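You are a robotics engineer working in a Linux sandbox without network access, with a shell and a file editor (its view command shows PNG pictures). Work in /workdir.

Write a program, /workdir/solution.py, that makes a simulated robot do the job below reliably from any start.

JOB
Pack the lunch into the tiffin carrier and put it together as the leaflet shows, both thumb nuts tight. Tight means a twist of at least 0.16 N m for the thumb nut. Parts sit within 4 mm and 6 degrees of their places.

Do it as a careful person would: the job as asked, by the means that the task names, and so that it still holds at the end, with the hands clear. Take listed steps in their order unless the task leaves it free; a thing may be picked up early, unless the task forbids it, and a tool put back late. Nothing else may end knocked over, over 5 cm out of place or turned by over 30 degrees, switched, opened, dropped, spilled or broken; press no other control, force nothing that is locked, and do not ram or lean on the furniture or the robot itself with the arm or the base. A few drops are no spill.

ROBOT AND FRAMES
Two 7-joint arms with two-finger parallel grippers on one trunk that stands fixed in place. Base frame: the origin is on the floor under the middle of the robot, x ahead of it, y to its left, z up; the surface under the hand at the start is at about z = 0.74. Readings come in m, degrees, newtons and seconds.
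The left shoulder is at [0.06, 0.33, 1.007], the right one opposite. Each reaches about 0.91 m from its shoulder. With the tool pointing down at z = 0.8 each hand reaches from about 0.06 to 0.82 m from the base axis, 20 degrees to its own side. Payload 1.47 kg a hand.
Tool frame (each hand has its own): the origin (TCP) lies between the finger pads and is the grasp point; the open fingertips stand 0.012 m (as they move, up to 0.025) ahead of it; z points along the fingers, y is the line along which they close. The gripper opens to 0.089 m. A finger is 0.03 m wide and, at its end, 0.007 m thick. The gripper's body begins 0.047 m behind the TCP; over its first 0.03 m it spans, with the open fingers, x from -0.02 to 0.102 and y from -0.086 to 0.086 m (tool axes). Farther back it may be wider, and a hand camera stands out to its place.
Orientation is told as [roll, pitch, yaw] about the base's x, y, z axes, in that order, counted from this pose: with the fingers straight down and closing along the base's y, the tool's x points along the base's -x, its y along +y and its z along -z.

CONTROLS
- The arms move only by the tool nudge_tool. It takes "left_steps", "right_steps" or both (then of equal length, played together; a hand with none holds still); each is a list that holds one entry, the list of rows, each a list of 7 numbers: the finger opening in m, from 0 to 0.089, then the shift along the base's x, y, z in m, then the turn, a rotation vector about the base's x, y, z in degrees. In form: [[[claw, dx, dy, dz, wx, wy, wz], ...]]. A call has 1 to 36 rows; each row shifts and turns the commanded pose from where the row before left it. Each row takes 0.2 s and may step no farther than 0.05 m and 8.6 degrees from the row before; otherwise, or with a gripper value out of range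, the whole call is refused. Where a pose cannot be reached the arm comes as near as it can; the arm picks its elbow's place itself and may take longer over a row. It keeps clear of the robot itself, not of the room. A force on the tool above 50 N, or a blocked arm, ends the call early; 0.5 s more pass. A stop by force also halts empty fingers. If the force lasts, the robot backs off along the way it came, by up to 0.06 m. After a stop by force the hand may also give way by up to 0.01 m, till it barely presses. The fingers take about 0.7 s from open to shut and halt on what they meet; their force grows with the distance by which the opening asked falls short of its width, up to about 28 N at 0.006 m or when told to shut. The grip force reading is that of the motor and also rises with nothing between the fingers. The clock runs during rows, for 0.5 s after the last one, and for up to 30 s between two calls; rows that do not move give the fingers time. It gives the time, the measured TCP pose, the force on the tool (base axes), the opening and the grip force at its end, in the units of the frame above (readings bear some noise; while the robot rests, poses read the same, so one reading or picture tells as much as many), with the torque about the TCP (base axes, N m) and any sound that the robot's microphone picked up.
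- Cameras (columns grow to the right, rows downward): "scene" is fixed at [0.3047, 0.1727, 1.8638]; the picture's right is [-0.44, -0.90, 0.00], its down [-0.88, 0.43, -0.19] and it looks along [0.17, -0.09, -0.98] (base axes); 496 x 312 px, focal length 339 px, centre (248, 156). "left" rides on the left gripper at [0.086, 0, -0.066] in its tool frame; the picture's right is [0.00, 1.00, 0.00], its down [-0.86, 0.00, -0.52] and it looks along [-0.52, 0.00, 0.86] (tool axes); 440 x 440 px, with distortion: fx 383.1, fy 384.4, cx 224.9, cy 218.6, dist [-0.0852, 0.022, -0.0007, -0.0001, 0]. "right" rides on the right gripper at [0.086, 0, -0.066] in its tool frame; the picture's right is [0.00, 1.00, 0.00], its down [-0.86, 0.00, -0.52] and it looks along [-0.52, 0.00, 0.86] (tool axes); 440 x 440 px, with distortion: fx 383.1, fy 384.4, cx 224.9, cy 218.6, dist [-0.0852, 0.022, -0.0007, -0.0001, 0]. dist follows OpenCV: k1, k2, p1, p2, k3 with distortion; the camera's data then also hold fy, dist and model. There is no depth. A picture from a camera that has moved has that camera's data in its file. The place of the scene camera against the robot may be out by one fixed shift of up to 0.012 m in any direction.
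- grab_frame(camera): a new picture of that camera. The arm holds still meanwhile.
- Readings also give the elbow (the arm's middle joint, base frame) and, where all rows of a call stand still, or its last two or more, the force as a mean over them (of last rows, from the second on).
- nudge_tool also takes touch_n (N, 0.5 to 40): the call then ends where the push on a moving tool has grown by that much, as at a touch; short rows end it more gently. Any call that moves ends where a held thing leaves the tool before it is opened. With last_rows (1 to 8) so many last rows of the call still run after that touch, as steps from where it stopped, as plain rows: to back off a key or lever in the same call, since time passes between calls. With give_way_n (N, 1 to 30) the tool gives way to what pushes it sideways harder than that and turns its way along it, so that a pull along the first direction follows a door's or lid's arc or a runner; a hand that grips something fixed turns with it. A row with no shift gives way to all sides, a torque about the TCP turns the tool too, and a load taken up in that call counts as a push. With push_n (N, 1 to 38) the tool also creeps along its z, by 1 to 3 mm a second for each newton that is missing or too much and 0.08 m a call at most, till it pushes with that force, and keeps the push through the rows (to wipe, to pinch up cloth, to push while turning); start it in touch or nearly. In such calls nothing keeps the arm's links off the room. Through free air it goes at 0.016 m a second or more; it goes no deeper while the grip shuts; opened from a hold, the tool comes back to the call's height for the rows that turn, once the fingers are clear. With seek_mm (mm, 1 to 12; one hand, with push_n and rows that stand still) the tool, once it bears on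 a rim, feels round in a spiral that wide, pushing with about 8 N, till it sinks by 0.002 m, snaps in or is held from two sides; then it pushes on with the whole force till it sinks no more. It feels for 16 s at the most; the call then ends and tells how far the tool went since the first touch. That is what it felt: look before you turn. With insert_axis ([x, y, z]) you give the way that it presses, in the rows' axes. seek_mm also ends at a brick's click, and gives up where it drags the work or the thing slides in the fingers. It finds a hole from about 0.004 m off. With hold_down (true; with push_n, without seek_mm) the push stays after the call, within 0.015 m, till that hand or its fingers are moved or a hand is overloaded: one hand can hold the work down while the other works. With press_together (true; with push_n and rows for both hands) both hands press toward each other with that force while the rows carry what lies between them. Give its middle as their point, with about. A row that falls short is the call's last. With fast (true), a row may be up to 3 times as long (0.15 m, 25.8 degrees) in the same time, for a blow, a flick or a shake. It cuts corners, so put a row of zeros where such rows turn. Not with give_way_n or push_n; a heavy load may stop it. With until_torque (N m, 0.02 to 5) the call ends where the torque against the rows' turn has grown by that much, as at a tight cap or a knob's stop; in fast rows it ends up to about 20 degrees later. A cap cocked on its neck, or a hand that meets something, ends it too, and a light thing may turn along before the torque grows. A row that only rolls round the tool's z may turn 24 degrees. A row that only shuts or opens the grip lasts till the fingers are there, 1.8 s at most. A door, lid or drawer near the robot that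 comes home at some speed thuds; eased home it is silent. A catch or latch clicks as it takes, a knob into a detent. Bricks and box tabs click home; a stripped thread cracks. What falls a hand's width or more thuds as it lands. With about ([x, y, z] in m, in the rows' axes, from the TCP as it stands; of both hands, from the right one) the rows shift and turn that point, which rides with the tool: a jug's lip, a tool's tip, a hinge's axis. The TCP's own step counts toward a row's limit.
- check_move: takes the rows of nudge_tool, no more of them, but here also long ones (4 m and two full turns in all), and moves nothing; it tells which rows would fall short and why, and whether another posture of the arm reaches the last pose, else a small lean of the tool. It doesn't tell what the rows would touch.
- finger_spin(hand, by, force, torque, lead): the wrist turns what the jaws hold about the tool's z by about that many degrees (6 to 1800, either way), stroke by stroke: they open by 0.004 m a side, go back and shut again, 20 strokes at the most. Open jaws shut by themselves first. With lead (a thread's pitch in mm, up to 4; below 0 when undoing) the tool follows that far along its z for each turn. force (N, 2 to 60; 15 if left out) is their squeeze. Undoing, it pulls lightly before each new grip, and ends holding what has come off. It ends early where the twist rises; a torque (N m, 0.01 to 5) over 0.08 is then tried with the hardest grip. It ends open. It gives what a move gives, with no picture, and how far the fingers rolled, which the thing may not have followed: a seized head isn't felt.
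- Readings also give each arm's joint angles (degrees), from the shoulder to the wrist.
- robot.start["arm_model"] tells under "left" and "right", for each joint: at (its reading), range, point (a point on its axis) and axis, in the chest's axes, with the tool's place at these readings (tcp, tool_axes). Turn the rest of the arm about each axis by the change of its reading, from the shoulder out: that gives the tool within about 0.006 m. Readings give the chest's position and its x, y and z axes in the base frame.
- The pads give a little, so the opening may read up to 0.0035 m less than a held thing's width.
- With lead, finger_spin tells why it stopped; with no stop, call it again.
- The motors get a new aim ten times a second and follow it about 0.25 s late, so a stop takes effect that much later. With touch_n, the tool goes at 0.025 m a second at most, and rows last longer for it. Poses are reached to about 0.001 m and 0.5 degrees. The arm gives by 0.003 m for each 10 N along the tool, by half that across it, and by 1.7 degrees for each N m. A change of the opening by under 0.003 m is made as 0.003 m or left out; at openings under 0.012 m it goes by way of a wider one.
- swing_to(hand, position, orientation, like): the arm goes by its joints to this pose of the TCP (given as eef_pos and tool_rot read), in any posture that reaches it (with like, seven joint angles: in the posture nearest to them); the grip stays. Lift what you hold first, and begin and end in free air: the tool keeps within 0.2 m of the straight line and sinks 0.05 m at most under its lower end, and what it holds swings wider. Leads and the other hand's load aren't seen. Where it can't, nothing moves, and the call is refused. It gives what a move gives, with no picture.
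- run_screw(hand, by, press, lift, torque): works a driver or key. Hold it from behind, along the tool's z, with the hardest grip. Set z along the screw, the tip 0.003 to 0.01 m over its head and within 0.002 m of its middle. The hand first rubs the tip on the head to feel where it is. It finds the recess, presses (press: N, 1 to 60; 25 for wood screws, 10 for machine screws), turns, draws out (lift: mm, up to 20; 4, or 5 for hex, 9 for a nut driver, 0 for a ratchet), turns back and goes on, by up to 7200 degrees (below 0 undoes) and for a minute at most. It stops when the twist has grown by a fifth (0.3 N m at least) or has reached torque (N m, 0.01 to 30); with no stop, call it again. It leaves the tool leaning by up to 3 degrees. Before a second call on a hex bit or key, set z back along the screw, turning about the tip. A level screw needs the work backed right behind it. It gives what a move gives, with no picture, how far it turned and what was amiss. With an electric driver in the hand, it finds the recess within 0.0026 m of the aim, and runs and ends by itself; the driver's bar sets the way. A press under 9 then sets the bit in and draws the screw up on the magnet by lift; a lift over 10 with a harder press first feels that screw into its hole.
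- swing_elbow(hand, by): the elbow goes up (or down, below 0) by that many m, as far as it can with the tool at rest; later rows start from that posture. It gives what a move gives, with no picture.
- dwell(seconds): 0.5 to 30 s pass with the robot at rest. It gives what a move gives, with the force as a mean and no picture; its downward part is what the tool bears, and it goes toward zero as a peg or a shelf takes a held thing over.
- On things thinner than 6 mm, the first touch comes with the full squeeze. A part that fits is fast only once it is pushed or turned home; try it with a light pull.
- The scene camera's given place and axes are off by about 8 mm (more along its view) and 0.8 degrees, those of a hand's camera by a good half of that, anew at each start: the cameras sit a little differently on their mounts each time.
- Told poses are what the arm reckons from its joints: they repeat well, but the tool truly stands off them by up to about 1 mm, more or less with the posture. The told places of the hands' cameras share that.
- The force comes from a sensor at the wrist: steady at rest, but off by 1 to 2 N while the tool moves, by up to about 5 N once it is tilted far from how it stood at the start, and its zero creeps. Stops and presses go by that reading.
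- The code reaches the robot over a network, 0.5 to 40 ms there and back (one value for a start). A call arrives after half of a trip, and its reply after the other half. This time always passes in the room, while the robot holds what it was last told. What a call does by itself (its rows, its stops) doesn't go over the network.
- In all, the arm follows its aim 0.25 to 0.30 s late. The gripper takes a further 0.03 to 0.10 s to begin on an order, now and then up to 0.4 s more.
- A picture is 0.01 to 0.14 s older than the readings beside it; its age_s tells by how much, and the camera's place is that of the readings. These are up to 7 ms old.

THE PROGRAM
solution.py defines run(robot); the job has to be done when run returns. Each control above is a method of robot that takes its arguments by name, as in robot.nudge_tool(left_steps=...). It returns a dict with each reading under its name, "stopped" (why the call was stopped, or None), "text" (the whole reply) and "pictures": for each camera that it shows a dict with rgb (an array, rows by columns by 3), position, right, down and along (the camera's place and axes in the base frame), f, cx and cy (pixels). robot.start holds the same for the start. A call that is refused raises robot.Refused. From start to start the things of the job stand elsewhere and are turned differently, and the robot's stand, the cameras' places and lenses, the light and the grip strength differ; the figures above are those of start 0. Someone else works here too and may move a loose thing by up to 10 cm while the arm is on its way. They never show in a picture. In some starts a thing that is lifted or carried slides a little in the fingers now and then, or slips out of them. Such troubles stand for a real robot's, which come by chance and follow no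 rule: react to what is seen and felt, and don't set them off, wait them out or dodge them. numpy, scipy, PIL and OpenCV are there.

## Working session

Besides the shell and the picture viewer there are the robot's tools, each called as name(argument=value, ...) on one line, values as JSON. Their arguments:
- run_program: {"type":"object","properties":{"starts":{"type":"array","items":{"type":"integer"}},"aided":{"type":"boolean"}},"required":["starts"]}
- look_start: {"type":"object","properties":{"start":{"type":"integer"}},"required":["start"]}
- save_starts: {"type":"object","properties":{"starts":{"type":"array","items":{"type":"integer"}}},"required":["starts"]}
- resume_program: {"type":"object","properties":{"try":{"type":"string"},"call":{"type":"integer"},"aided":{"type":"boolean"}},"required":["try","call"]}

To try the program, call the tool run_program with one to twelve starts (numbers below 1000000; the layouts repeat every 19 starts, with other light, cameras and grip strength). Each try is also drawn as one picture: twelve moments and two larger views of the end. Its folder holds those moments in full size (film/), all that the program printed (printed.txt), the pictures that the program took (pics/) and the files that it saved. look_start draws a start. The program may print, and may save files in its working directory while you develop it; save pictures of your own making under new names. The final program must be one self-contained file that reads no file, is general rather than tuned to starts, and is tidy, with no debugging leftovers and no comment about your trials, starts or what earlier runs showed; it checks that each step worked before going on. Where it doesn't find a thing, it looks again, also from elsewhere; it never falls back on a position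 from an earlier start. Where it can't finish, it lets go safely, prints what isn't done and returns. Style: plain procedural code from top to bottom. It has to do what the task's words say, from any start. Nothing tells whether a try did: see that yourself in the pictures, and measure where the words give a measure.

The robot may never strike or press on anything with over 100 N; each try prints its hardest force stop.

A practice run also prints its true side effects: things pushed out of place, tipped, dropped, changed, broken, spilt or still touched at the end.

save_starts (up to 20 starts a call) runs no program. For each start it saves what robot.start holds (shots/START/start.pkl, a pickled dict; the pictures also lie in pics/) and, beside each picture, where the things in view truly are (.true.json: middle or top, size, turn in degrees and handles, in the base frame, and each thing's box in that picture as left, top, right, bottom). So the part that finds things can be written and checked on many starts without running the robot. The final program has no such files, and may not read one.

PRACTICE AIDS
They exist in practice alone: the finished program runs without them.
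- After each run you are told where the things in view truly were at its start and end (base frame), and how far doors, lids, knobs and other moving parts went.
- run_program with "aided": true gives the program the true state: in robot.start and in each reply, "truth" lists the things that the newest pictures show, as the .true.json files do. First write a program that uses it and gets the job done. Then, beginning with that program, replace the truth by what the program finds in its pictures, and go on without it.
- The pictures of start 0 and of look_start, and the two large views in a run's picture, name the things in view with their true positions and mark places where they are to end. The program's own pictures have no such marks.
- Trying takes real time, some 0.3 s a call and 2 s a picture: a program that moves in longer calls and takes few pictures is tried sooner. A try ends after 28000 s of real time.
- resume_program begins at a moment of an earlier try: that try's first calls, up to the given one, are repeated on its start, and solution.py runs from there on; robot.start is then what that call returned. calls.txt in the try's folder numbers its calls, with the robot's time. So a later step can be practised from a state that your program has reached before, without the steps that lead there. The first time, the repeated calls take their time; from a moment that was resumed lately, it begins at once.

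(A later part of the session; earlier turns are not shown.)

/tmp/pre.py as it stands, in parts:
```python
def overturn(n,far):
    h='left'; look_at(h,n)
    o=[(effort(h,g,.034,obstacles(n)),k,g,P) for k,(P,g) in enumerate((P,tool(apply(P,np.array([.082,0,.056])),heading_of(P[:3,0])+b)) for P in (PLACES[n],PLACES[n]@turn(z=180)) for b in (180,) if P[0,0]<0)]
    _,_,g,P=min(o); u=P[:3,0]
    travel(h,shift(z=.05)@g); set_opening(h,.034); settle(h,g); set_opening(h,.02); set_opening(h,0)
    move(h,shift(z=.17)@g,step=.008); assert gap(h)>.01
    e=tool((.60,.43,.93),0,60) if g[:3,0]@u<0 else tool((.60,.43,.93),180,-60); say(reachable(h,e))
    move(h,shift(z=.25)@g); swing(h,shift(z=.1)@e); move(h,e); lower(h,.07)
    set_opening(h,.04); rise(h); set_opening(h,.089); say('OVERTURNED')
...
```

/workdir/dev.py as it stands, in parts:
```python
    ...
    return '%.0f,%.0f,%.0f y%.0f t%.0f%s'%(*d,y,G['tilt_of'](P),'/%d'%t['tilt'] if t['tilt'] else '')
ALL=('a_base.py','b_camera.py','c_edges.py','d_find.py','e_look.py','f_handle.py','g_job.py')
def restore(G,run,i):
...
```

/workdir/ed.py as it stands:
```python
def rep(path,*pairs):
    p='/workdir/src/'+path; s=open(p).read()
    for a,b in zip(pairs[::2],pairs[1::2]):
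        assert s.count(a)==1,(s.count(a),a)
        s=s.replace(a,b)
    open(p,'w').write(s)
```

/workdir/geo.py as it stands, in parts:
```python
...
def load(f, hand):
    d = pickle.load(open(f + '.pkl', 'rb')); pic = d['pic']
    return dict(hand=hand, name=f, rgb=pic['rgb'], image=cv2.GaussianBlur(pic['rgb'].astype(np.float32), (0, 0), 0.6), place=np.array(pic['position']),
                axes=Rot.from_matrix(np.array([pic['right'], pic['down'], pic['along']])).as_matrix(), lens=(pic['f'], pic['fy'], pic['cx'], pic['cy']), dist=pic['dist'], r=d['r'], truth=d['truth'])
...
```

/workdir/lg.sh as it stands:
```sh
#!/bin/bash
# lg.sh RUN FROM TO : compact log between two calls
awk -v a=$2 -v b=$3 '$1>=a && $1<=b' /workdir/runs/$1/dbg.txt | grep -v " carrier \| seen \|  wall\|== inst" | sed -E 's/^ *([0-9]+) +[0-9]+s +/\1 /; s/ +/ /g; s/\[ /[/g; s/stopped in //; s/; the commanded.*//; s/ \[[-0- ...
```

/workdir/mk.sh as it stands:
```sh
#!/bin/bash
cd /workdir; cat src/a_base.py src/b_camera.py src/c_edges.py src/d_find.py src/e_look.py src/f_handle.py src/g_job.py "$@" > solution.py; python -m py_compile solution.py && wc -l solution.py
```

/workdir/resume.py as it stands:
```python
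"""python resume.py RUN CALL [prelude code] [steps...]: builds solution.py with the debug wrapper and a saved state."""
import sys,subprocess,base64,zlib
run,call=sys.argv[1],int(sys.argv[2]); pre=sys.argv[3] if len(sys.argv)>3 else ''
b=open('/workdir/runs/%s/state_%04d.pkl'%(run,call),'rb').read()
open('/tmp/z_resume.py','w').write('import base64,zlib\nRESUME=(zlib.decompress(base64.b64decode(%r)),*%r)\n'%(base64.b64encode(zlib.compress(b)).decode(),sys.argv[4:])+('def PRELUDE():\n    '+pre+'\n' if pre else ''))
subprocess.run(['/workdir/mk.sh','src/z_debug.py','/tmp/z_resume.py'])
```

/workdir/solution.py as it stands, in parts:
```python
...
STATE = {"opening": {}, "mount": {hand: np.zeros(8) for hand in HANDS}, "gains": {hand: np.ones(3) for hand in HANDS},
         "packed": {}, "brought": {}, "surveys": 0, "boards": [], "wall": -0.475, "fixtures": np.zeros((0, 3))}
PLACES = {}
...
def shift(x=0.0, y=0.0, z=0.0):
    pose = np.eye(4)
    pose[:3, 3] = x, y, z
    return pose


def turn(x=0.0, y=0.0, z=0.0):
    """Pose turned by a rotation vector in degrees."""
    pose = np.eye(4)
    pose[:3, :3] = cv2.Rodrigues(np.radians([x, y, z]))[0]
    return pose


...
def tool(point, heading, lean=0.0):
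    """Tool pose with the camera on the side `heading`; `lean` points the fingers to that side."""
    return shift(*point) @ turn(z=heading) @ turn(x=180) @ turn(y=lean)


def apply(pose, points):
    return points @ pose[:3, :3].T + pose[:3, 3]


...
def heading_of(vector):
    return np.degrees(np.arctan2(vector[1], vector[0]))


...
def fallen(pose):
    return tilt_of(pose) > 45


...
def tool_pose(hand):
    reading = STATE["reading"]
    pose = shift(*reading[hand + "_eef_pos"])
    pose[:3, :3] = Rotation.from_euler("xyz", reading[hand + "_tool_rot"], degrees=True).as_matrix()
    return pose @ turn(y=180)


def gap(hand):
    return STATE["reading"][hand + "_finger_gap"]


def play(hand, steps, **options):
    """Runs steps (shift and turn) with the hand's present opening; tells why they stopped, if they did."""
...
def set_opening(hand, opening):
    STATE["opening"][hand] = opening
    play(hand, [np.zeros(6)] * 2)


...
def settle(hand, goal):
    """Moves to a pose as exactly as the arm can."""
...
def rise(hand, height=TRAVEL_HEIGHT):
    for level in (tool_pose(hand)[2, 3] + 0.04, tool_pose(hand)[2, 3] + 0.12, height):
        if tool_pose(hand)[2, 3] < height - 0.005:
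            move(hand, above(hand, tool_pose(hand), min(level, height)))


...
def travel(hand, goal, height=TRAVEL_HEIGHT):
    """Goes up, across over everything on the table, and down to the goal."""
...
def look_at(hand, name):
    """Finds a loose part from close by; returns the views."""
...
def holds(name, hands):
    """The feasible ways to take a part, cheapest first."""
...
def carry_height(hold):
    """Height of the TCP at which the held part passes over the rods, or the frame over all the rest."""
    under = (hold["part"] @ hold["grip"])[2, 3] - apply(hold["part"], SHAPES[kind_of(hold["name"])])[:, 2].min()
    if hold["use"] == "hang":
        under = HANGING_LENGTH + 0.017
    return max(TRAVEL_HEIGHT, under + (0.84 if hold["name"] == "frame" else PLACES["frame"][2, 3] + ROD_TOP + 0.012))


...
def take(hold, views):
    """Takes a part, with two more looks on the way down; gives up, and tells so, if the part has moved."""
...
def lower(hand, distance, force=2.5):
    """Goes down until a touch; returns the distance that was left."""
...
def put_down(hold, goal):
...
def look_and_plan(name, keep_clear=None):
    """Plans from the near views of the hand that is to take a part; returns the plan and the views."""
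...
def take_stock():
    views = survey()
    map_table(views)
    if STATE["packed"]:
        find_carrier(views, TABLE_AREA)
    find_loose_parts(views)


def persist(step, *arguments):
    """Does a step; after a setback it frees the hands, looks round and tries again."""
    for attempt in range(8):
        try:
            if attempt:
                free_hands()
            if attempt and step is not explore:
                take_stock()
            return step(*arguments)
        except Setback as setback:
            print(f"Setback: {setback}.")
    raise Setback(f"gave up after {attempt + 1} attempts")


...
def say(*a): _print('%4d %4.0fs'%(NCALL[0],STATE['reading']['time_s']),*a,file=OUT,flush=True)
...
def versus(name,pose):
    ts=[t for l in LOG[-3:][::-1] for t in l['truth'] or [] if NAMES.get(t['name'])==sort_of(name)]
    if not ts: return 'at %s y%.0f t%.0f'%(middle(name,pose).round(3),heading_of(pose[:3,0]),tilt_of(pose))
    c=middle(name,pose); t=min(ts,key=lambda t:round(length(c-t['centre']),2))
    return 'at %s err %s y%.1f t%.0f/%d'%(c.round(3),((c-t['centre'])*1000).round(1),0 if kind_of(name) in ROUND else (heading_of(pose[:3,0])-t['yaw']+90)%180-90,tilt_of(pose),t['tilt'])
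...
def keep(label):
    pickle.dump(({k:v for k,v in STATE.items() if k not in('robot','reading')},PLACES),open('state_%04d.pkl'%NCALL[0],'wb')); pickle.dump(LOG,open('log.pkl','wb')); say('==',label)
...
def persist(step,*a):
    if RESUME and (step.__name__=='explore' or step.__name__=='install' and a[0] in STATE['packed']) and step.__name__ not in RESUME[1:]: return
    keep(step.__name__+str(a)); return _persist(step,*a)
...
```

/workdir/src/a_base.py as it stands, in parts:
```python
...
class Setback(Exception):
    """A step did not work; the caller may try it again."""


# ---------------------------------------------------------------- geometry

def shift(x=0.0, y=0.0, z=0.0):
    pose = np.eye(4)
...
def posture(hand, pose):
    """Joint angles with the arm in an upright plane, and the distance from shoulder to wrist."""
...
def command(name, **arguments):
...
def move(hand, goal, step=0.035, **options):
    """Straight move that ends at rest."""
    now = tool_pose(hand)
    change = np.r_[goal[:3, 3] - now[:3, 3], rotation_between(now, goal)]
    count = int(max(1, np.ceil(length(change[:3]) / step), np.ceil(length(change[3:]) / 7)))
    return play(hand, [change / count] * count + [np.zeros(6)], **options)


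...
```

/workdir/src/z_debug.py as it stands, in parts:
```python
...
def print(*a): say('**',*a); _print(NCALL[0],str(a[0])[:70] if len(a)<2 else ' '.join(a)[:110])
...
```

resume_program(try="032_start51", call=123, aided=true)

```text
start 51: the program ran to its end; ended at 180 s after 26 calls; force stops 0; side effects: tier green is still touched; picture: runs/042_start51/film.png
truly, at the start (base frame, m): tiffin frame middle [0.639, 0.05, 0.838], turned -176.0 degrees; green tier middle [0.541, 0.409, 0.776], turned 4.0 degrees; yellow tier middle [0.567, 0.231, 0.776], turned -180.0 degrees; pink tier middle [0.761, 0.254, 0.776], turned 72.0 degrees; sticky rice parcel middle [0.466, -0.137, 0.76], turned -57.0 degrees; dressing pot middle [0.665, -0.071, 0.755], turned 48.0 degrees; sticky rice parcel middle [0.703, -0.174, 0.764], turned -70.0 degrees; peanut pot middle [0.524, -0.397, 0.765], turned 0.0 degrees; noodle salad helping middle [0.62, -0.165, 0.765], turned 90.0 degrees; tiffin lid middle [0.66, -0.33, 0.764], turned 90.0 degrees; carrying handle middle [0.765, -0.23, 0.788], turned 90.0 degrees; thumb nut middle [0.603, -0.442, 0.747], turned 121.0 degrees; thumb nut middle [0.759, 0.12, 0.747], turned -180.0 degrees; tier board middle [0.647, 0.308, 0.745], turned -90.0 degrees; lunch board middle [0.64, -0.26, 0.745], turned -90.0 degrees
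truly, at the end (base frame, m): tiffin frame middle [0.639, 0.05, 0.838], turned -176.0 degrees; green tier middle [0.507, 0.405, 0.973], turned 1.0 degrees; yellow tier middle [0.567, 0.231, 0.776], turned -180.0 degrees; pink tier middle [0.761, 0.254, 0.776], turned 72.0 degrees; sticky rice parcel middle [0.466, -0.137, 0.76], turned -57.0 degrees; dressing pot middle [0.665, -0.071, 0.755], turned 48.0 degrees; sticky rice parcel middle [0.703, -0.174, 0.764], turned -70.0 degrees; peanut pot middle [0.524, -0.397, 0.765], turned 0.0 degrees; noodle salad helping middle [0.62, -0.165, 0.765], turned 90.0 degrees; tiffin lid middle [0.66, -0.33, 0.764], turned 90.0 degrees; carrying handle middle [0.765, -0.23, 0.788], turned 90.0 degrees; thumb nut middle [0.603, -0.442, 0.747], turned 121.0 degrees; thumb nut middle [0.759, 0.12, 0.747], turned -180.0 degrees; tier board middle [0.647, 0.308, 0.745], turned -90.0 degrees
etback(f"{name} was refused: {refusal}")
<run_path>.Setback: swing_to was refused: it found no way there; nothing moved
```

```bash
cd /workdir && cat runs/042_start51/dbg.txt | cut -c1-400; tail -5 runs/042_start51/calls.txt | cut -c1-300; python - <<'EOF'
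import pickle
s=pickle.load(open('shots/0/start.pkl','rb')) if __import__('os').path.exists('shots/0/start.pkl') else None
print([ (j['range']) for j in s['arm_model']['left']['joints']] if s and 'joints' in s['arm_model']['left'] else str(s['arm_model']['left'])[:900])
EOF
```

```text
  10  158s look left green tier at [0.541 0.41  0.776] err [-0.4  1.1  0. ] y-0.0 t0/0
  24  179s True
  25  180s   refused swing_to {'hand': 'left', 'position': [0.6, 0.43, 1.03], 'orientation': [1.2722218725854067e-14, 59.999999999999986, 180.0], 'like': [-17.04879610674812, -5.478133420568431, 0.0, 146.050467744245, 0.0, -19.445065475600316, -8.717331439383234]}
  25  180s Traceback (most recent call last):
  File "solution.py", line 247, in command
    STATE["reading"] = getattr(robot, name)(**arguments)
                       ~~~~~~~~~~~~~~~~~~~~^^^^^^^^^^^^^
           ~~~~~~~~~~~~^^
Refused: it found no way there; nothing moved

During handling of the above exception, another exception occurred:

Traceback (most recent call last):
  File "solution.py", line 1991, in run
    if PRELUDE: STATE.update(robot=robot,reading=robot.start,hold=None); STATE['opening']={h:gap(h) for h in HANDS}; PRELUDE()
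                                                                                                                     ~~~~~~~^^
  File "solution.py", line 2015, in PRELUDE
    overturn('green tier',136); take_stock(); keep('over'); say(versus('green tier',PLACES['green tier'])); persist(upright,'green tier')
    ~~~~~~~~^^^^^^^^^^^^^^^^^^
  File "solution.py", line 2004, in overturn
    move(h,shift(z=.25)@g); swing(h,shift(z=.1)@e); move(h,e); lower(h,.07)
                            ~~~~~^^^^^^^^^^^^^^^^^
  File "solution.py", line 317, in swing
    swing_straight(hand, goal)
    ~~~~~~~~~~~~~~^^^^^^^^^^^^
  File "solution.py", line 302, in swing_straight
    stopped = command("swing_to", hand=hand, position=goal[:3, 3].tolist(), orientation=angles.tolist(),
  File "solution.py", line 1909, in command
    try: s=_command(name,**a)
           ~~~~~~~~^^^^^^^^^^
  File "solution.py", line 249, in command
    raise Setback(f"{name} was refused: {refusal}")
<run_path>.Setback: swing_to was refused: it found no way there; nothing moved

  25  180s == end 36 s real, 1 s cpu
144 171.3 s nudge_tool
145 172.4 s nudge_tool
146 173.6 s nudge_tool
147 178.7 s nudge_tool
148 180.1 s nudge_tool
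{'at': [37.84, -22.11, -16.18, 126.06, -6.25, 75.23, -155.61], 'range': [[-175.0, 175.0], [-116.0, 118.0], [-175.0, 175.0], [-3.0, 181.0], [-175.0, 175.0], [-95.0, 178.0], [-175.0, 175.0]], 'point': [[0.06, 0.33, 0.0], [0.06, 0.33, 0.0], [-0.0271, 0.3977, 0.2715], [0.0188, 0.3806, 0.2904], [0.3418, 0.2434, 0.2783], [0.3418, 0.2434, 0.2783], [0.4112, 0.212, 0.1814]], 'axis': [[0.0, 0.0, -1.0], [0.6134, 0.7897, 0.0], [0.2973, -0.2309, -0.9265], [0.3852, 0.9168, -0.1049], [-0.8812, 0.3992, 0.2532], [0.4127, 0.9108, 0.0004], [-0.0019, 0.0004, 1.0]], 'slides': [False, False, False, False, False, False, False], 'tcp': [0.4115, 0.212, 0.0316], 'tool_axes': [[-1.0, -0.0002, -0.0019], [-0.0002, 1.0, -0.0004], [0.0019, -0.0004, -1.0]]}
```

```bash
cd /workdir && python - <<'EOF'
from ed import rep
rep('a_base.py','''    """A step did not work; the caller may try it again."""
''','''    """A step did not work; the caller may try it again."""


class Refusal(Setback):
    """The robot did not take an order."""
''','''raise Setback(f"{name} was refused''','''raise Refusal(f"{name} was refused''',
'''    stopped = command("swing_to", hand=hand, position=goal[:3, 3].tolist(), orientation=angles.tolist(),
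                      like=posture(hand, goal)[0].tolist())
''','''    try:
        stopped = command("swing_to", hand=hand, position=goal[:3, 3].tolist(), orientation=angles.tolist(),
                          like=posture(hand, goal)[0].tolist())
    except Refusal:
        stopped = move(hand, goal)
''')
EOF
python resume.py 032_start51 123; cat /tmp/pre.py >> solution.py; cat /tmp/reg.txt
```

```text
2003 solution.py
016_start3 43 parcel 1 True [-0.7  0.6 -1.9] y1 t1/11 m0.90
016_start3 154 handle False [42.6 -5.  -7. ] y-3 t88/0 m0.07
016_start3 195 handle False [ 8.9  5.9 17. ] y-1 t0/0 m0.10
017_start3 43 parcel 1 True [-0.7  0.4 -2.4] y1 t1/11 m0.91
023_start12 471 nut 2 True [-3.7 -0.3 -0. ] y0 t89/90 m0.75
023_start15 65 parcel 2 True [-0.6 -0.7  0.7] y-2 t18/0 m0.89
029_start8 51 parcel 1 True [-1.1 -0.1  0.3] y-0 t3/19 m0.99
```

resume_program(try="032_start51", call=123, aided=true)

```text
start 51: the program ran to its end; ended at 397 s after 180 calls; force stops 0; side effects: none; picture: runs/043_start51/film.png
truly, at the start (base frame, m): tiffin frame middle [0.639, 0.05, 0.838], turned -176.0 degrees; green tier middle [0.541, 0.409, 0.776], turned 4.0 degrees; yellow tier middle [0.567, 0.231, 0.776], turned -180.0 degrees; pink tier middle [0.761, 0.254, 0.776], turned 72.0 degrees; sticky rice parcel middle [0.466, -0.137, 0.76], turned -57.0 degrees; dressing pot middle [0.665, -0.071, 0.755], turned 48.0 degrees; sticky rice parcel middle [0.703, -0.174, 0.764], turned -70.0 degrees; peanut pot middle [0.524, -0.397, 0.765], turned 0.0 degrees; noodle salad helping middle [0.62, -0.165, 0.765], turned 90.0 degrees; tiffin lid middle [0.66, -0.33, 0.764], turned 90.0 degrees; carrying handle middle [0.765, -0.23, 0.788], turned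 90.0 degrees; thumb nut middle [0.603, -0.442, 0.747], turned 121.0 degrees; thumb nut middle [0.759, 0.12, 0.747], turned -180.0 degrees; tier board middle [0.647, 0.308, 0.745], turned -90.0 degrees; lunch board middle [0.64, -0.26, 0.745], turned -90.0 degrees
truly, at the end (base frame, m): tiffin frame middle [0.639, 0.05, 0.838], turned -176.0 degrees; green tier middle [0.658, 0.448, 0.776], turned 11.0 degrees; yellow tier middle [0.567, 0.231, 0.776], turned -180.0 degrees; pink tier middle [0.761, 0.254, 0.776], turned 72.0 degrees; sticky rice parcel middle [0.466, -0.137, 0.76], turned -57.0 degrees; dressing pot middle [0.665, -0.071, 0.755], turned 48.0 degrees; sticky rice parcel middle [0.703, -0.174, 0.764], turned -70.0 degrees; noodle salad helping middle [0.62, -0.165, 0.765], turned 90.0 degrees; tiffin lid middle [0.66, -0.33, 0.764], turned 90.0 degrees; carrying handle middle [0.767, -0.23, 0.788], turned 90.0 degrees; thumb nut middle [0.603, -0.442, 0.747], turned 121.0 degrees; thumb nut middle [0.759, 0.12, 0.747], turned -180.0 degrees; lunch board middle [0.64, -0.26, 0.745], turned -90.0 degrees; tiffin leaflet middle [0.999, -0.017, 0.873], turned -81.0 degrees
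```

```bash
cd /workdir && cat runs/043_start51/dbg.txt | cut -c1-200
```

```text
  10  158s look left green tier at [0.541 0.41  0.776] err [-0.5  1.1  0. ] y-0.0 t0/0
  24  179s True
  25  180s   refused swing_to {'hand': 'left', 'position': [0.6, 0.43, 1.03], 'orientation': [1.2722218725854067e-14, 59.999999999999986, 180.0], 'like': [-17.04879610674812, -5.478133420568431, 0.0, 
  28  188s   lower 70.0 left 15.3 z 0.875 [-0.2, -0.3, -2.4] [0.0, -0.02, 0.05]
  32  193s OVERTURNED
  72  234s   wall -0.632 missing []
  72  234s == over
  72  234s at [0.659 0.448 0.777] err [0.6 0.1 1.2] y0.3 t1/0
  72  234s == upright('green tier',)
  82  268s carrier left 18 [0.6398 0.0508 0.74  ] 4.33 m0.68/0.80  [0.8 0.8 0.2] y0.3 t0/0
  88  274s look left green tier at [0.658 0.448 0.776] err [0.3 0.4 0. ] y0.4 t0/0
  95  282s look right handle at [ 0.765 -0.23   0.788] err [0.3 0.2 0. ] y0.1 t0/0
 103  294s   near handle True 23 m0.82 d0.5
 117  310s take right handle fit True c0.32 at [ 0.765 -0.23   0.788] err [0.3 0.2 0. ] y0.1 t0/0 gap 0.0157 27.9
 164  358s   survey red pot [-1.  1.  3.] 6 0
 164  358s   wall -0.632 missing []
 164  358s == upright('handle',)
 173  390s carrier right 40 [0.6393 0.0501 0.74  ] 4.20 m0.69/0.67  [0.3 0.1 0.2] y0.2 t0/0
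 179  397s look right handle at [ 0.767 -0.23   0.788] err [ 0.2 -0.2  0. ] y-0.1 t0/0
 179  397s == end 270 s real, 44 s cpu
```

```bash
cd /workdir && sed -i 's/if P\[0,0\]<0)\]/if P[0,0]>0)]/; s/shift(z=.008)@hold\[.part.\]@turn(x=20)/shift(z=.012)@hold["part"]@turn(x=40)/' /tmp/pre.py && python resume.py 032_start51 123; cat /tmp/pre.py >> solution.py; cat /tmp/reg.txt
```

```text
2003 solution.py
016_start3 43 parcel 1 True [-0.7  0.6 -1.9] y1 t1/11 m0.90
016_start3 154 handle False [42.6 -5.  -7. ] y-3 t88/0 m0.07
016_start3 195 handle False [ 8.9  5.9 17. ] y-1 t0/0 m0.10
017_start3 43 parcel 1 True [-0.7  0.4 -2.4] y1 t1/11 m0.91
023_start12 471 nut 2 True [-3.7 -0.3 -0. ] y0 t89/90 m0.75
023_start15 65 parcel 2 True [-0.6 -0.7  0.7] y-2 t18/0 m0.89
029_start8 51 parcel 1 True [-1.1 -0.1  0.3] y-0 t3/19 m0.99
029_start8 346 nut 2 True [-1.4 -0.3  0. ] y0 t0/180 m0.83
029_start9 61 parcel 2 True [ 1.4 -0.  -0.7] y5 t19/0 m0.93
032_start54 55 parcel 1 True [-1.3  1.  -5. ] y1 t0/18 m0.83
032_start54 82 parcel 2 False [-1.  -0.2  0. ] y0 t0/0 m0.58
032_start55 71 parcel 2 True [ 0.8 -0.5 -1.1] y-2 t14/0 m0.94
032_start56 147 noodles True [2.  2.7 0. ] y-0 t0/0 m0.91
frame 29 xy [0.6 1.8] yaw [0.1 0.4] m [0.53 0.56 0.65]
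tier 97 xy [0.5 1.3] yaw [0.3 0.5] m [0.73 0.77 0.91]
parcel 97 xy [0.7 1.3] yaw [0.4 1.9] m [0.58 0.85 0.92]
pot 75 xy [0.5 1.2] yaw [0. 0.] m [0.68 0.72 0.94]
noodles 46 xy [0.8 1.8] yaw [1.4 2.8] m [0.79 0.81 0.9 ]
lid 26 xy [0.4 0.7] yaw [0. 0.] m [1. 1. 1.]
handle 29 xy [0.6 6.9] yaw [0.1 0.5] m [0.07 0.39 0.95]
nut 71 xy [0.5 2. ] yaw [0. 0.] m [0.75 0.82 0.92]
```

resume_program(try="032_start51", call=123, aided=true)

```text
start 51: the program ran to its end; ended at 186 s after 27 calls; force stops 0; side effects: tier green is still touched; picture: runs/044_start51/film.png
truly, at the start (base frame, m): tiffin frame middle [0.639, 0.05, 0.838], turned -176.0 degrees; green tier middle [0.541, 0.409, 0.776], turned 4.0 degrees; yellow tier middle [0.567, 0.231, 0.776], turned -180.0 degrees; pink tier middle [0.761, 0.254, 0.776], turned 72.0 degrees; sticky rice parcel middle [0.466, -0.137, 0.76], turned -57.0 degrees; dressing pot middle [0.665, -0.071, 0.755], turned 48.0 degrees; sticky rice parcel middle [0.703, -0.174, 0.764], turned -70.0 degrees; peanut pot middle [0.524, -0.397, 0.765], turned 0.0 degrees; noodle salad helping middle [0.62, -0.165, 0.765], turned 90.0 degrees; tiffin lid middle [0.66, -0.33, 0.764], turned 90.0 degrees; carrying handle middle [0.765, -0.23, 0.788], turned 90.0 degrees; thumb nut middle [0.603, -0.442, 0.747], turned 121.0 degrees; thumb nut middle [0.759, 0.12, 0.747], turned -180.0 degrees; tier board middle [0.647, 0.308, 0.745], turned -90.0 degrees; lunch board middle [0.64, -0.26, 0.745], turned -90.0 degrees
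truly, at the end (base frame, m): tiffin frame middle [0.639, 0.05, 0.838], turned -176.0 degrees; green tier middle [0.603, 0.36, 0.972], turned 68.0 degrees; yellow tier middle [0.567, 0.231, 0.776], turned -180.0 degrees; pink tier middle [0.761, 0.254, 0.776], turned 72.0 degrees; sticky rice parcel middle [0.466, -0.137, 0.76], turned -57.0 degrees; dressing pot middle [0.665, -0.071, 0.755], turned 48.0 degrees; sticky rice parcel middle [0.703, -0.174, 0.764], turned -70.0 degrees; peanut pot middle [0.524, -0.397, 0.765], turned 0.0 degrees; noodle salad helping middle [0.62, -0.165, 0.765], turned 90.0 degrees; tiffin lid middle [0.66, -0.33, 0.764], turned 90.0 degrees; carrying handle middle [0.765, -0.23, 0.788], turned 90.0 degrees; thumb nut middle [0.603, -0.442, 0.747], turned 121.0 degrees; thumb nut middle [0.759, 0.12, 0.747], turned -180.0 degrees; tier board middle [0.647, 0.308, 0.745], turned -90.0 degrees; napkin middle [0.823, 0.613, 0.757], its own corners [[0.787, 0.596, 0.741], [0.729, 0.66, 0.752], [0.828, 0.709, 0.741], [0.926, 0.496, 0.741]], 31% lying open
ht
    raise Setback(f"the {hand} arm did not arrive: {stopped}")
<run_path>.Setback: the left arm did not arrive: None
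```

```bash
cd /workdir && cat runs/044_start51/dbg.txt | cut -c1-200
```

```text
  10  158s look left green tier at [0.541 0.41  0.776] err [-0.5  1.1  0. ] y-0.0 t0/0
  24  182s True
  25  184s   refused swing_to {'hand': 'left', 'position': [0.6, 0.43, 1.03], 'orientation': [1.2722218725854067e-14, 59.999999999999986, 180.0], 'like': [-17.04879610674812, -5.478133420568431, 0.0, 
  26  186s Traceback (most recent call last):
  File "solution.py", line 1998, in run
    if PRELUDE: STATE.update(robot=robot,reading=robot.start,hold=None); STATE['opening']={h:gap(h) for h in HANDS}; PRELUDE()
                                                                                                                     ~~~~~~~^^
  File "solution.py", line 2022, in PRELUDE
    overturn('green tier',136); take_stock(); keep('over'); say(versus('green tier',PLACES['green tier'])); persist(upright,'green tier')
    ~~~~~~~~^^^^^^^^^^^^^^^^^^
  File "solution.py", line 2011, in overturn
    move(h,shift(z=.25)@g); swing(h,shift(z=.1)@e); move(h,e); lower(h,.07)
                            ~~~~~^^^^^^^^^^^^^^^^^
  File "solution.py", line 324, in swing
    swing_straight(hand, goal)
    ~~~~~~~~~~~~~~^^^^^^^^^^^^
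  File "solution.py", line 312, in swing_straight
    raise Setback(f"the {hand} arm did not arrive: {stopped}")
<run_path>.Setback: the left arm did not arrive: None

  26  186s == end 36 s real, 1 s cpu
```

```bash
cd /workdir && sed -i 's/e=tool((.60,.43,.93),0,60) if g\[:3,0\]@u<0 else tool/e=tool/' /tmp/pre.py && grep -n "e=tool" /tmp/pre.py && python resume.py 032_start51 123; cat /tmp/pre.py >> solution.py
```

```text
7:    e=tool((.60,.43,.93),180,-60); say(reachable(h,e))
2003 solution.py
```

resume_program(try="032_start51", call=123, aided=true)

```text
start 51: the program ran to its end; ended at 394 s after 173 calls; force stops 0; side effects: none; picture: runs/045_start51/film.png
truly, at the start (base frame, m): tiffin frame middle [0.639, 0.05, 0.838], turned -176.0 degrees; green tier middle [0.541, 0.409, 0.776], turned 4.0 degrees; yellow tier middle [0.567, 0.231, 0.776], turned -180.0 degrees; pink tier middle [0.761, 0.254, 0.776], turned 72.0 degrees; sticky rice parcel middle [0.466, -0.137, 0.76], turned -57.0 degrees; dressing pot middle [0.665, -0.071, 0.755], turned 48.0 degrees; sticky rice parcel middle [0.703, -0.174, 0.764], turned -70.0 degrees; peanut pot middle [0.524, -0.397, 0.765], turned 0.0 degrees; noodle salad helping middle [0.62, -0.165, 0.765], turned 90.0 degrees; tiffin lid middle [0.66, -0.33, 0.764], turned 90.0 degrees; carrying handle middle [0.765, -0.23, 0.788], turned 90.0 degrees; thumb nut middle [0.603, -0.442, 0.747], turned 121.0 degrees; thumb nut middle [0.759, 0.12, 0.747], turned -180.0 degrees; tier board middle [0.647, 0.308, 0.745], turned -90.0 degrees; lunch board middle [0.64, -0.26, 0.745], turned -90.0 degrees
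truly, at the end (base frame, m): tiffin frame middle [0.639, 0.05, 0.838], turned -176.0 degrees; green tier middle [0.773, 0.45, 0.776], turned 29.0 degrees; yellow tier middle [0.567, 0.231, 0.776], turned -180.0 degrees; pink tier middle [0.761, 0.254, 0.776], turned 72.0 degrees; sticky rice parcel middle [0.466, -0.137, 0.76], turned -57.0 degrees; dressing pot middle [0.665, -0.071, 0.755], turned 48.0 degrees; sticky rice parcel middle [0.703, -0.174, 0.764], turned -70.0 degrees; noodle salad helping middle [0.62, -0.165, 0.765], turned 90.0 degrees; tiffin lid middle [0.66, -0.33, 0.764], turned 90.0 degrees; carrying handle middle [0.768, -0.229, 0.788], turned 90.0 degrees; thumb nut middle [0.603, -0.442, 0.747], turned 121.0 degrees; thumb nut middle [0.759, 0.12, 0.747], turned -180.0 degrees; lunch board middle [0.64, -0.26, 0.745], turned -90.0 degrees; tiffin leaflet middle [0.999, -0.017, 0.873], turned -81.0 degrees
```

```bash
cd /workdir && cat runs/045_start51/dbg.txt | cut -c1-200
```

```text
  10  158s look left green tier at [0.541 0.41  0.776] err [-0.5  1.1  0. ] y-0.0 t0/0
  24  182s False
  28  189s   lower 70.0 left 64.1 z 0.924 [-0.4, -0.3, -0.5] [0.07, -0.05, 0.1]
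  32  194s OVERTURNED
  72  232s   wall -0.632 missing []
  72  232s == over
  72  232s at [0.773 0.451 0.776] err [0.3 0.9 0. ] y0.4 t0/0
  72  232s == upright('green tier',)
  82  266s carrier left 18 [0.6397 0.0508 0.74  ] 4.31 m0.71/0.82  [0.7 0.8 0.2] y0.3 t0/0
  88  273s look left green tier at [0.773 0.451 0.776] err [0.1 0.6 0. ] y0.4 t0/0
  95  281s look right handle at [ 0.765 -0.23   0.788] err [0.4 0.2 0. ] y0.1 t0/0
 103  293s   near handle True 23 m0.85 d0.4
 111  304s take right handle fit True c0.32 at [ 0.765 -0.23   0.788] err [0.4 0.1 0. ] y0.1 t0/0 gap 0.0157 27.9
 158  356s   wall -0.632 missing []
 158  356s == upright('handle',)
 167  387s carrier right 40 [0.6392 0.0501 0.74  ] 4.23 m0.72/0.71  [0.2 0.1 0.2] y0.2 t0/0
 173  394s look right handle at [ 0.768 -0.23   0.788] err [-0.1 -0.6  0. ] y0.1 t0/0
 173  394s == end 248 s real, 43 s cpu
```

View /workdir/runs/045_start51/film.png

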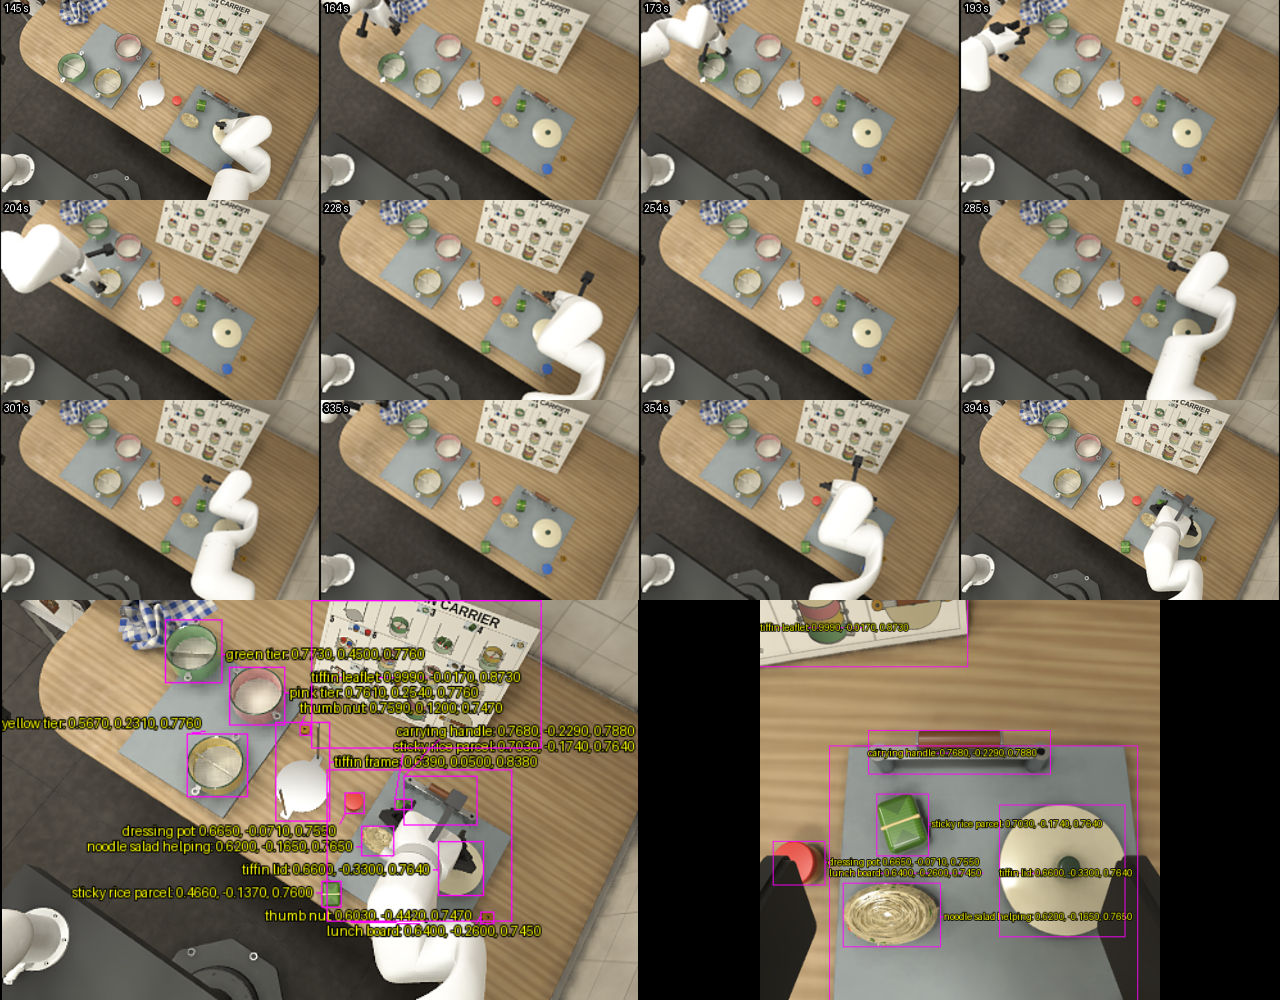

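```bash
cd /workdir && cat > /tmp/pre.py <<'EOF'
def overturn(n):
    h='left'; look_at(h,n)
    P=[P for P in (PLACES[n],PLACES[n]@turn(z=180)) if P[0,0]<0][0]; g=tool(apply(P,np.array([.082,0,.056])),heading_of(P[:3,0])+180)
    travel(h,shift(z=.05)@g); set_opening(h,.034); settle(h,g); set_opening(h,.02); set_opening(h,0)
    move(h,shift(z=.19)@g,step=.008); assert gap(h)>.01
    e=tool((.58,.50,.99),90); move(h,e,step=.01); lower(h,.1); foot=np.array([.58,.485,.74]); e=tool_pose(h)
    for a in range(5,51,5): move(h,shift(*foot)@turn(x=-a)@shift(*-foot)@e,step=.006)
    set_opening(h,.04); rise(h); set_opening(h,.089); say('OVERTURNED')
def topple():
    n='handle'; views=look_at('right',n); hold=holds(n,['right'])[0]; take(hold,views); h=hold['hand']; STATE['hold']=None
    move(h,shift(z=.1)@hold['part']@hold['grip']); move(h,shift(z=.1)@hold["part"]@turn(x=20)@hold['grip']); set_opening(h,.089); rise(h)
def upright(n):
    for _ in range(5):
        hold,seat,rest,views=look_and_plan(n)
        if not fallen(PLACES[n]): return
        if take(hold,views): put_down(hold,rest)
def PRELUDE():
    overturn('green tier'); topple(); take_stock(); keep('over'); say(versus('green tier',PLACES['green tier'])); persist(upright,'green tier')
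    persist(upright,'handle')
def _run(robot): pass
EOF
python resume.py 032_start51 123; sed -i 's/for attempt in range(8)/for attempt in range(2)/' solution.py; cat /tmp/pre.py >> solution.py
```

```text
2003 solution.py
```

resume_program(try="032_start51", call=123, aided=true)

```text
start 51: the program ran to its end; ended at 549 s after 302 calls; force stops 0; side effects: none; picture: runs/046_start51/film.png
truly, at the start (base frame, m): tiffin frame middle [0.639, 0.05, 0.838], turned -176.0 degrees; green tier middle [0.541, 0.409, 0.776], turned 4.0 degrees; yellow tier middle [0.567, 0.231, 0.776], turned -180.0 degrees; pink tier middle [0.761, 0.254, 0.776], turned 72.0 degrees; sticky rice parcel middle [0.466, -0.137, 0.76], turned -57.0 degrees; dressing pot middle [0.665, -0.071, 0.755], turned 48.0 degrees; sticky rice parcel middle [0.703, -0.174, 0.764], turned -70.0 degrees; peanut pot middle [0.524, -0.397, 0.765], turned 0.0 degrees; noodle salad helping middle [0.62, -0.165, 0.765], turned 90.0 degrees; tiffin lid middle [0.66, -0.33, 0.764], turned 90.0 degrees; carrying handle middle [0.765, -0.23, 0.788], turned 90.0 degrees; thumb nut middle [0.603, -0.442, 0.747], turned 121.0 degrees; thumb nut middle [0.759, 0.12, 0.747], turned -180.0 degrees; tier board middle [0.647, 0.308, 0.745], turned -90.0 degrees; lunch board middle [0.64, -0.26, 0.745], turned -90.0 degrees
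truly, at the end (base frame, m): tiffin frame middle [0.639, 0.05, 0.838], turned -176.0 degrees; green tier middle [0.595, 0.674, 0.766], turned 76.0 degrees; yellow tier middle [0.567, 0.231, 0.776], turned -180.0 degrees; pink tier middle [0.761, 0.254, 0.776], turned 72.0 degrees; sticky rice parcel middle [0.466, -0.137, 0.76], turned -57.0 degrees; dressing pot middle [0.665, -0.071, 0.755], turned 48.0 degrees; sticky rice parcel middle [0.702, -0.173, 0.764], turned -70.0 degrees; noodle salad helping middle [0.62, -0.165, 0.765], turned 90.0 degrees; tiffin lid middle [0.544, -0.269, 0.764], turned 97.0 degrees; carrying handle middle [0.737, -0.318, 0.788], turned -119.0 degrees; thumb nut middle [0.603, -0.442, 0.747], turned 121.0 degrees; thumb nut middle [0.759, 0.12, 0.747], turned -180.0 degrees; lunch board middle [0.64, -0.26, 0.745], turned -90.0 degrees; tiffin leaflet middle [0.999, -0.017, 0.873], turned -81.0 degrees
```

```bash
cd /workdir && cat runs/046_start51/dbg.txt | cut -c1-200
```

```text
  10  158s look left green tier at [0.541 0.41  0.776] err [-0.5  1.1  0. ] y-0.0 t0/0
  27  191s   lower 100.0 left 1.1 z 0.8901 [-0.5, -0.4, -0.9] [0.01, -0.05, 0.01]
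  42  211s OVERTURNED
  49  220s look right handle at [ 0.765 -0.23   0.788] err [0.3 0.1 0. ] y0.1 t0/0
  57  231s   near handle True 5 m0.82 d0.5
  71  248s take right handle fit True c0.32 at [ 0.765 -0.23   0.788] err [0.3 0.1 0. ] y0.1 t0/0 gap 0.0157 27.3
 117  293s   survey parcel 1 [-1.  0. -2.] 3 11
 117  293s   wall -0.632 missing []
 117  293s == over
 117  293s at [0.595 0.675 0.766] err [0.4 0.9 0. ] y-0.4 t0/0
 117  293s == upright('green tier',)
 127  324s carrier left 22 [0.6396 0.0508 0.74  ] 4.37 m0.72/0.82  [0.6 0.8 0.2] y0.4 t0/0
 133  335s look left green tier at [0.595 0.674 0.766] err [-0.   0.3  0. ] y-0.4 t0/0
 133  335s == upright('handle',)
 140  345s look right lid at [ 0.66  -0.33   0.764] err [0.4 0.1 0.5] y0.0 t0/0
 148  354s   near lid True 27 m0.95 d0.4
 160  369s take right lid fit True c0.00 at [ 0.66  -0.33   0.764] err [0.4 0.  0.5] y0.0 t0/0 gap 0.0209 26.2
 164  372s held 28 moved [-0.6  0.2 -1.5] [0.3 0.3 0. ] m0.95  [ 0.5 -0.6 -1. ] y0.0 t0/0
 174  384s   lower 29.0 left 3.5 z 0.7888 [-0.3, -0.7, 0.3] [0.15, -0.03, 0.02]
 181  394s put lid [ 0.544 -0.27   0.75 ]
 190  406s carrier right 32 [0.6393 0.0502 0.74  ] 4.15 m0.66/0.70  [0.3 0.2 0.2] y0.1 t0/0
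 196  414s look right handle at [ 0.732 -0.235  0.76 ] err [ 0.6 -0.6  0.5] y0.3 t92/92
 204  427s   near handle True 35 m0.85 d0.5
 214  440s take right handle turn True c1.11 at [ 0.732 -0.235  0.759] err [ 0.7 -0.6  0.5] y0.4 t92/92 gap 0.0403 27.9
 218  443s held 36 moved [ 0. -0.  0.] [ 0. -0. -0.] m0.60  [ 0.6 -0.4  0.5] y-0.2 t92/92
 228  454s   lower 29.0 left 4.5 z 0.7778 [0.1, -0.4, 0.2] [0.04, -0.02, 0.01]
 235  463s put handle [ 0.777 -0.299  0.76 ]
 244  474s carrier right 40 [0.6392 0.05   0.74  ] 4.24 m0.69/0.67  [0.2 0.  0.2] y0.2 t0/0
 250  482s look right handle at [ 0.74  -0.3    0.759] err [ 0.6 -0.4  0.2] y0.3 t91/92
 258  493s   near handle True 43 m0.71 d0.2
 272  509s take right handle tip True c0.04 at [ 0.74  -0.3    0.759] err [ 0.7 -0.5  0.3] y0.2 t92/92 gap 0.0749 27.7
 276  516s held 44 moved [0. 0. 0.] [-0.  0.  0.] m0.14  [-1.1  0.2  0.1] y0.0 t0/0
 280  522s   lower 29.0 left 4.0 z 0.812 [-0.1, -0.6, 0.2] [0.1, -0.05, 0.01]
 287  530s put handle [ 0.736 -0.318  0.75 ]
 296  541s carrier right 48 [0.6392 0.0502 0.74  ] 4.18 m0.69/0.68  [0.2 0.2 0.2] y0.2 t0/0
 302  549s look right handle at [ 0.737 -0.318  0.788] err [-0.1 -0.2  0. ] y-0.2 t0/0
 302  549s == end 413 s real, 26 s cpu
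```

```bash
cd /workdir; ./lg.sh 032_start44 600 760 | head -30; ls runs/032_start44/state*; ls runs | tail -22 | tr '\n' ' '; head -12 runs/034_start44/dbg.txt | cut -c1-150
```

```text
607 look left pink tier at [0.761 0.47 0.776] err [0.2 -0.3 0. ] y-0.1 t0/0
615 near pink tier True 112 m0.74 d1.4
629 take left pink tier fit True c0.15 at [0.761 0.47 0.776] err [0.4 -0.2 0. ] y-0.1 t0/0 gap 0.0053 26.6
630 ** Setback: the pink tier slipped out of the fingers.
674 survey pink tier [-215. -436. 43.] 1 0
684 confirm pink tier m0.13 fit [28.8 -0.8 -40.7] 0 t1 seat at [0.546 0.034 0.867] y-78 t0
699 look left pink tier at [0.546 0.035 0.819] y102 t1
707 near pink tier True 135 m0.73 d1.5
721 take left pink tier fit True c0.43 at [0.546 0.035 0.819] y-78 t0 gap 0.0053 27.1
724 held 136 moved [-0. -0.7 -0.3] [0.1 -0. -0.6] m0.72 at [0.545 0.034 0.975] y-78 t0
734 lower 10.5 left -0.2 z 0.9541
737 lower 56.6 left -0.9 z 0.8966
752 confirm pink tier m0.10 fit [28.8 -0.5 -40.7] 0 t1 seat at [0.545 0.034 0.867] y-78 t0
752 ** Setback: the pink tier does not sit at its place.
runs/032_start44/state_0002.pkl
runs/032_start44/state_0123.pkl
runs/032_start44/state_0276.pkl
runs/032_start44/state_0338.pkl
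runs/032_start44/state_0396.pkl
runs/032_start44/state_0460.pkl
runs/032_start44/state_0527.pkl
runs/032_start44/state_0591.pkl
runs/032_start44/state_0631.pkl
runs/032_start44/state_1324.pkl
032_start44 032_start50 032_start51 032_start52 032_start53 032_start54 032_start55 032_start56 033_start44 034_start44 035_start44 036_start44 037_start44 038_start44 039_start44 040_start51 041_start51 042_start51 043_start51 044_start51 045_start51 046_start51   44  837s   wall -0.582 missing []
  44  837s == install('pink tier',)
  54  868s ** Setback: the carrier is not where it was.
  98  910s   wall -0.582 missing []
 108  941s ** Setback: the carrier is not where it was.
 152  982s   wall -0.582 missing []
 162 1015s ** Setback: the carrier is not where it was.
 206 1056s   wall -0.582 missing []
 216 1086s ** Setback: the carrier is not where it was.
 260 1125s   wall -0.582 missing []
 270 1157s ** Setback: the carrier is not where it was.
 314 1197s   wall -0.582 missing []
```

View /workdir/runs/046_start51/film.png

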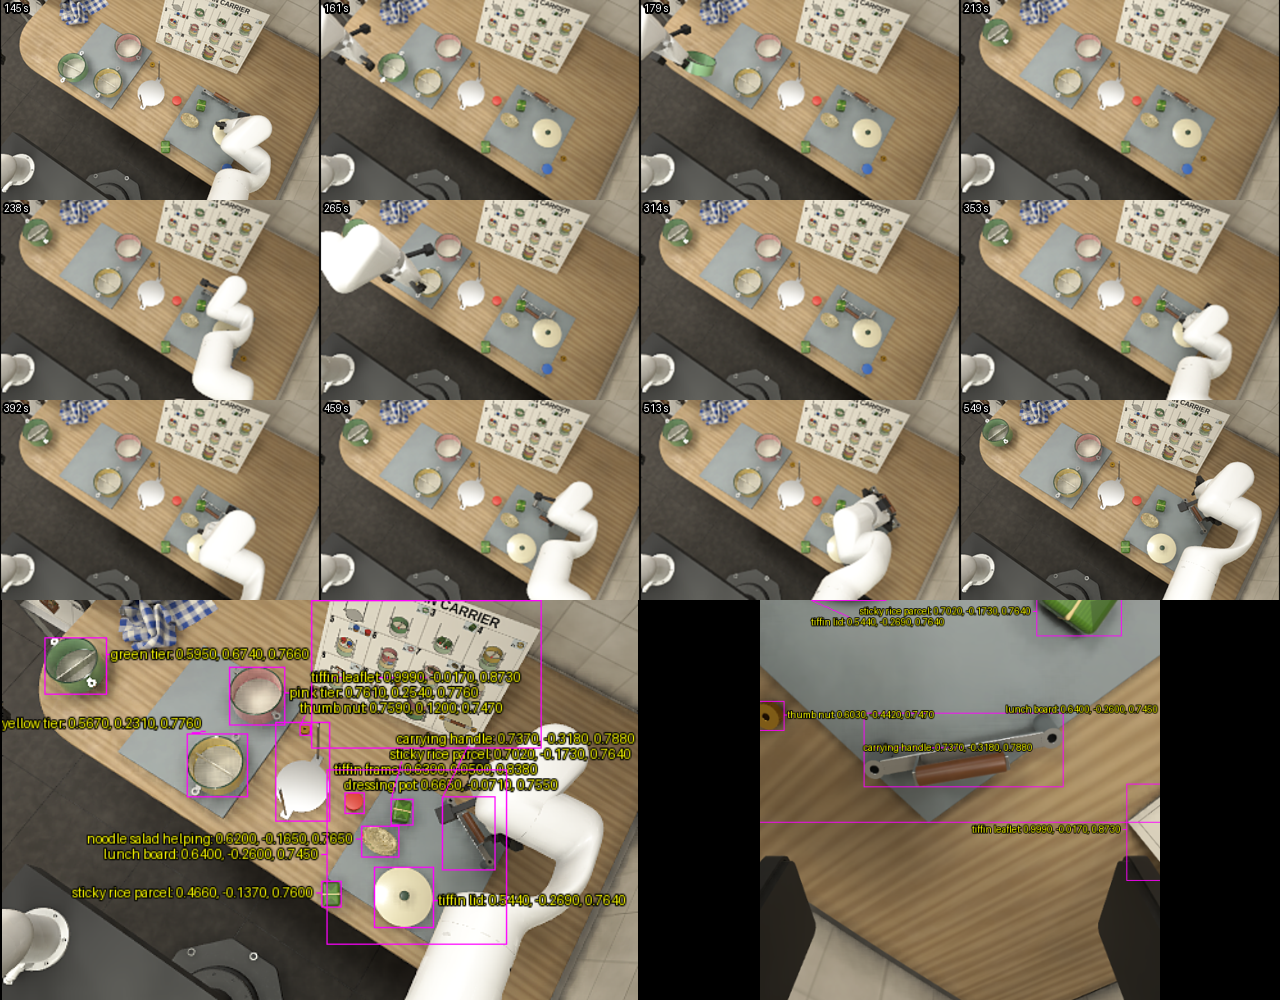

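```bash
cd /workdir && cat > src/z_drops.py <<'EOF'

# ======== practice: drop some parts on purpose
_bring=bring_over; DROPS={}
def bring_over(hold,goal):
    if not DROPS:
        rng=np.random.default_rng(int(STATE['robot'].start['left_eef_pos'][0]*1e4)+int(STATE['robot'].start['pictures']['scene']['rgb'].sum()))
        for n in [rng.choice(['green tier','yellow tier','pink tier']),rng.choice(['parcel 1','parcel 2','red pot','blue pot','noodles']),rng.choice(['lid','handle','nut 1','nut 2'])]:
            DROPS[str(n)]=float(rng.choice([0,0,.4,.7,1]))
    n,h=hold['name'],hold['hand']; f=DROPS.get(n)
    if f is not None:
        DROPS[n]=None; a=tool_pose(h); b=goal@hold['grip']; b=shift(z=max(0,carry_height(hold)-b[2,3]))@b
        if f:
            b=shift(*((a-b)[:3,3]*(1-f)))@b; travel(h,b,carry_height(hold))
        set_opening(h,min(.089,gap(h)+.008)); play(h,[np.zeros(6)]*3); say('DROP',n,f); STATE['hold']=None; raise Setback('dropped '+n)
    return _bring(hold,goal)
EOF
./mk.sh src/z_debug.py src/z_drops.py; sed -i 's/for attempt in range(8)/for attempt in range(5)/' solution.py; rm -rf src_046; cp -r src src_046
```

```text
2016 solution.py
```

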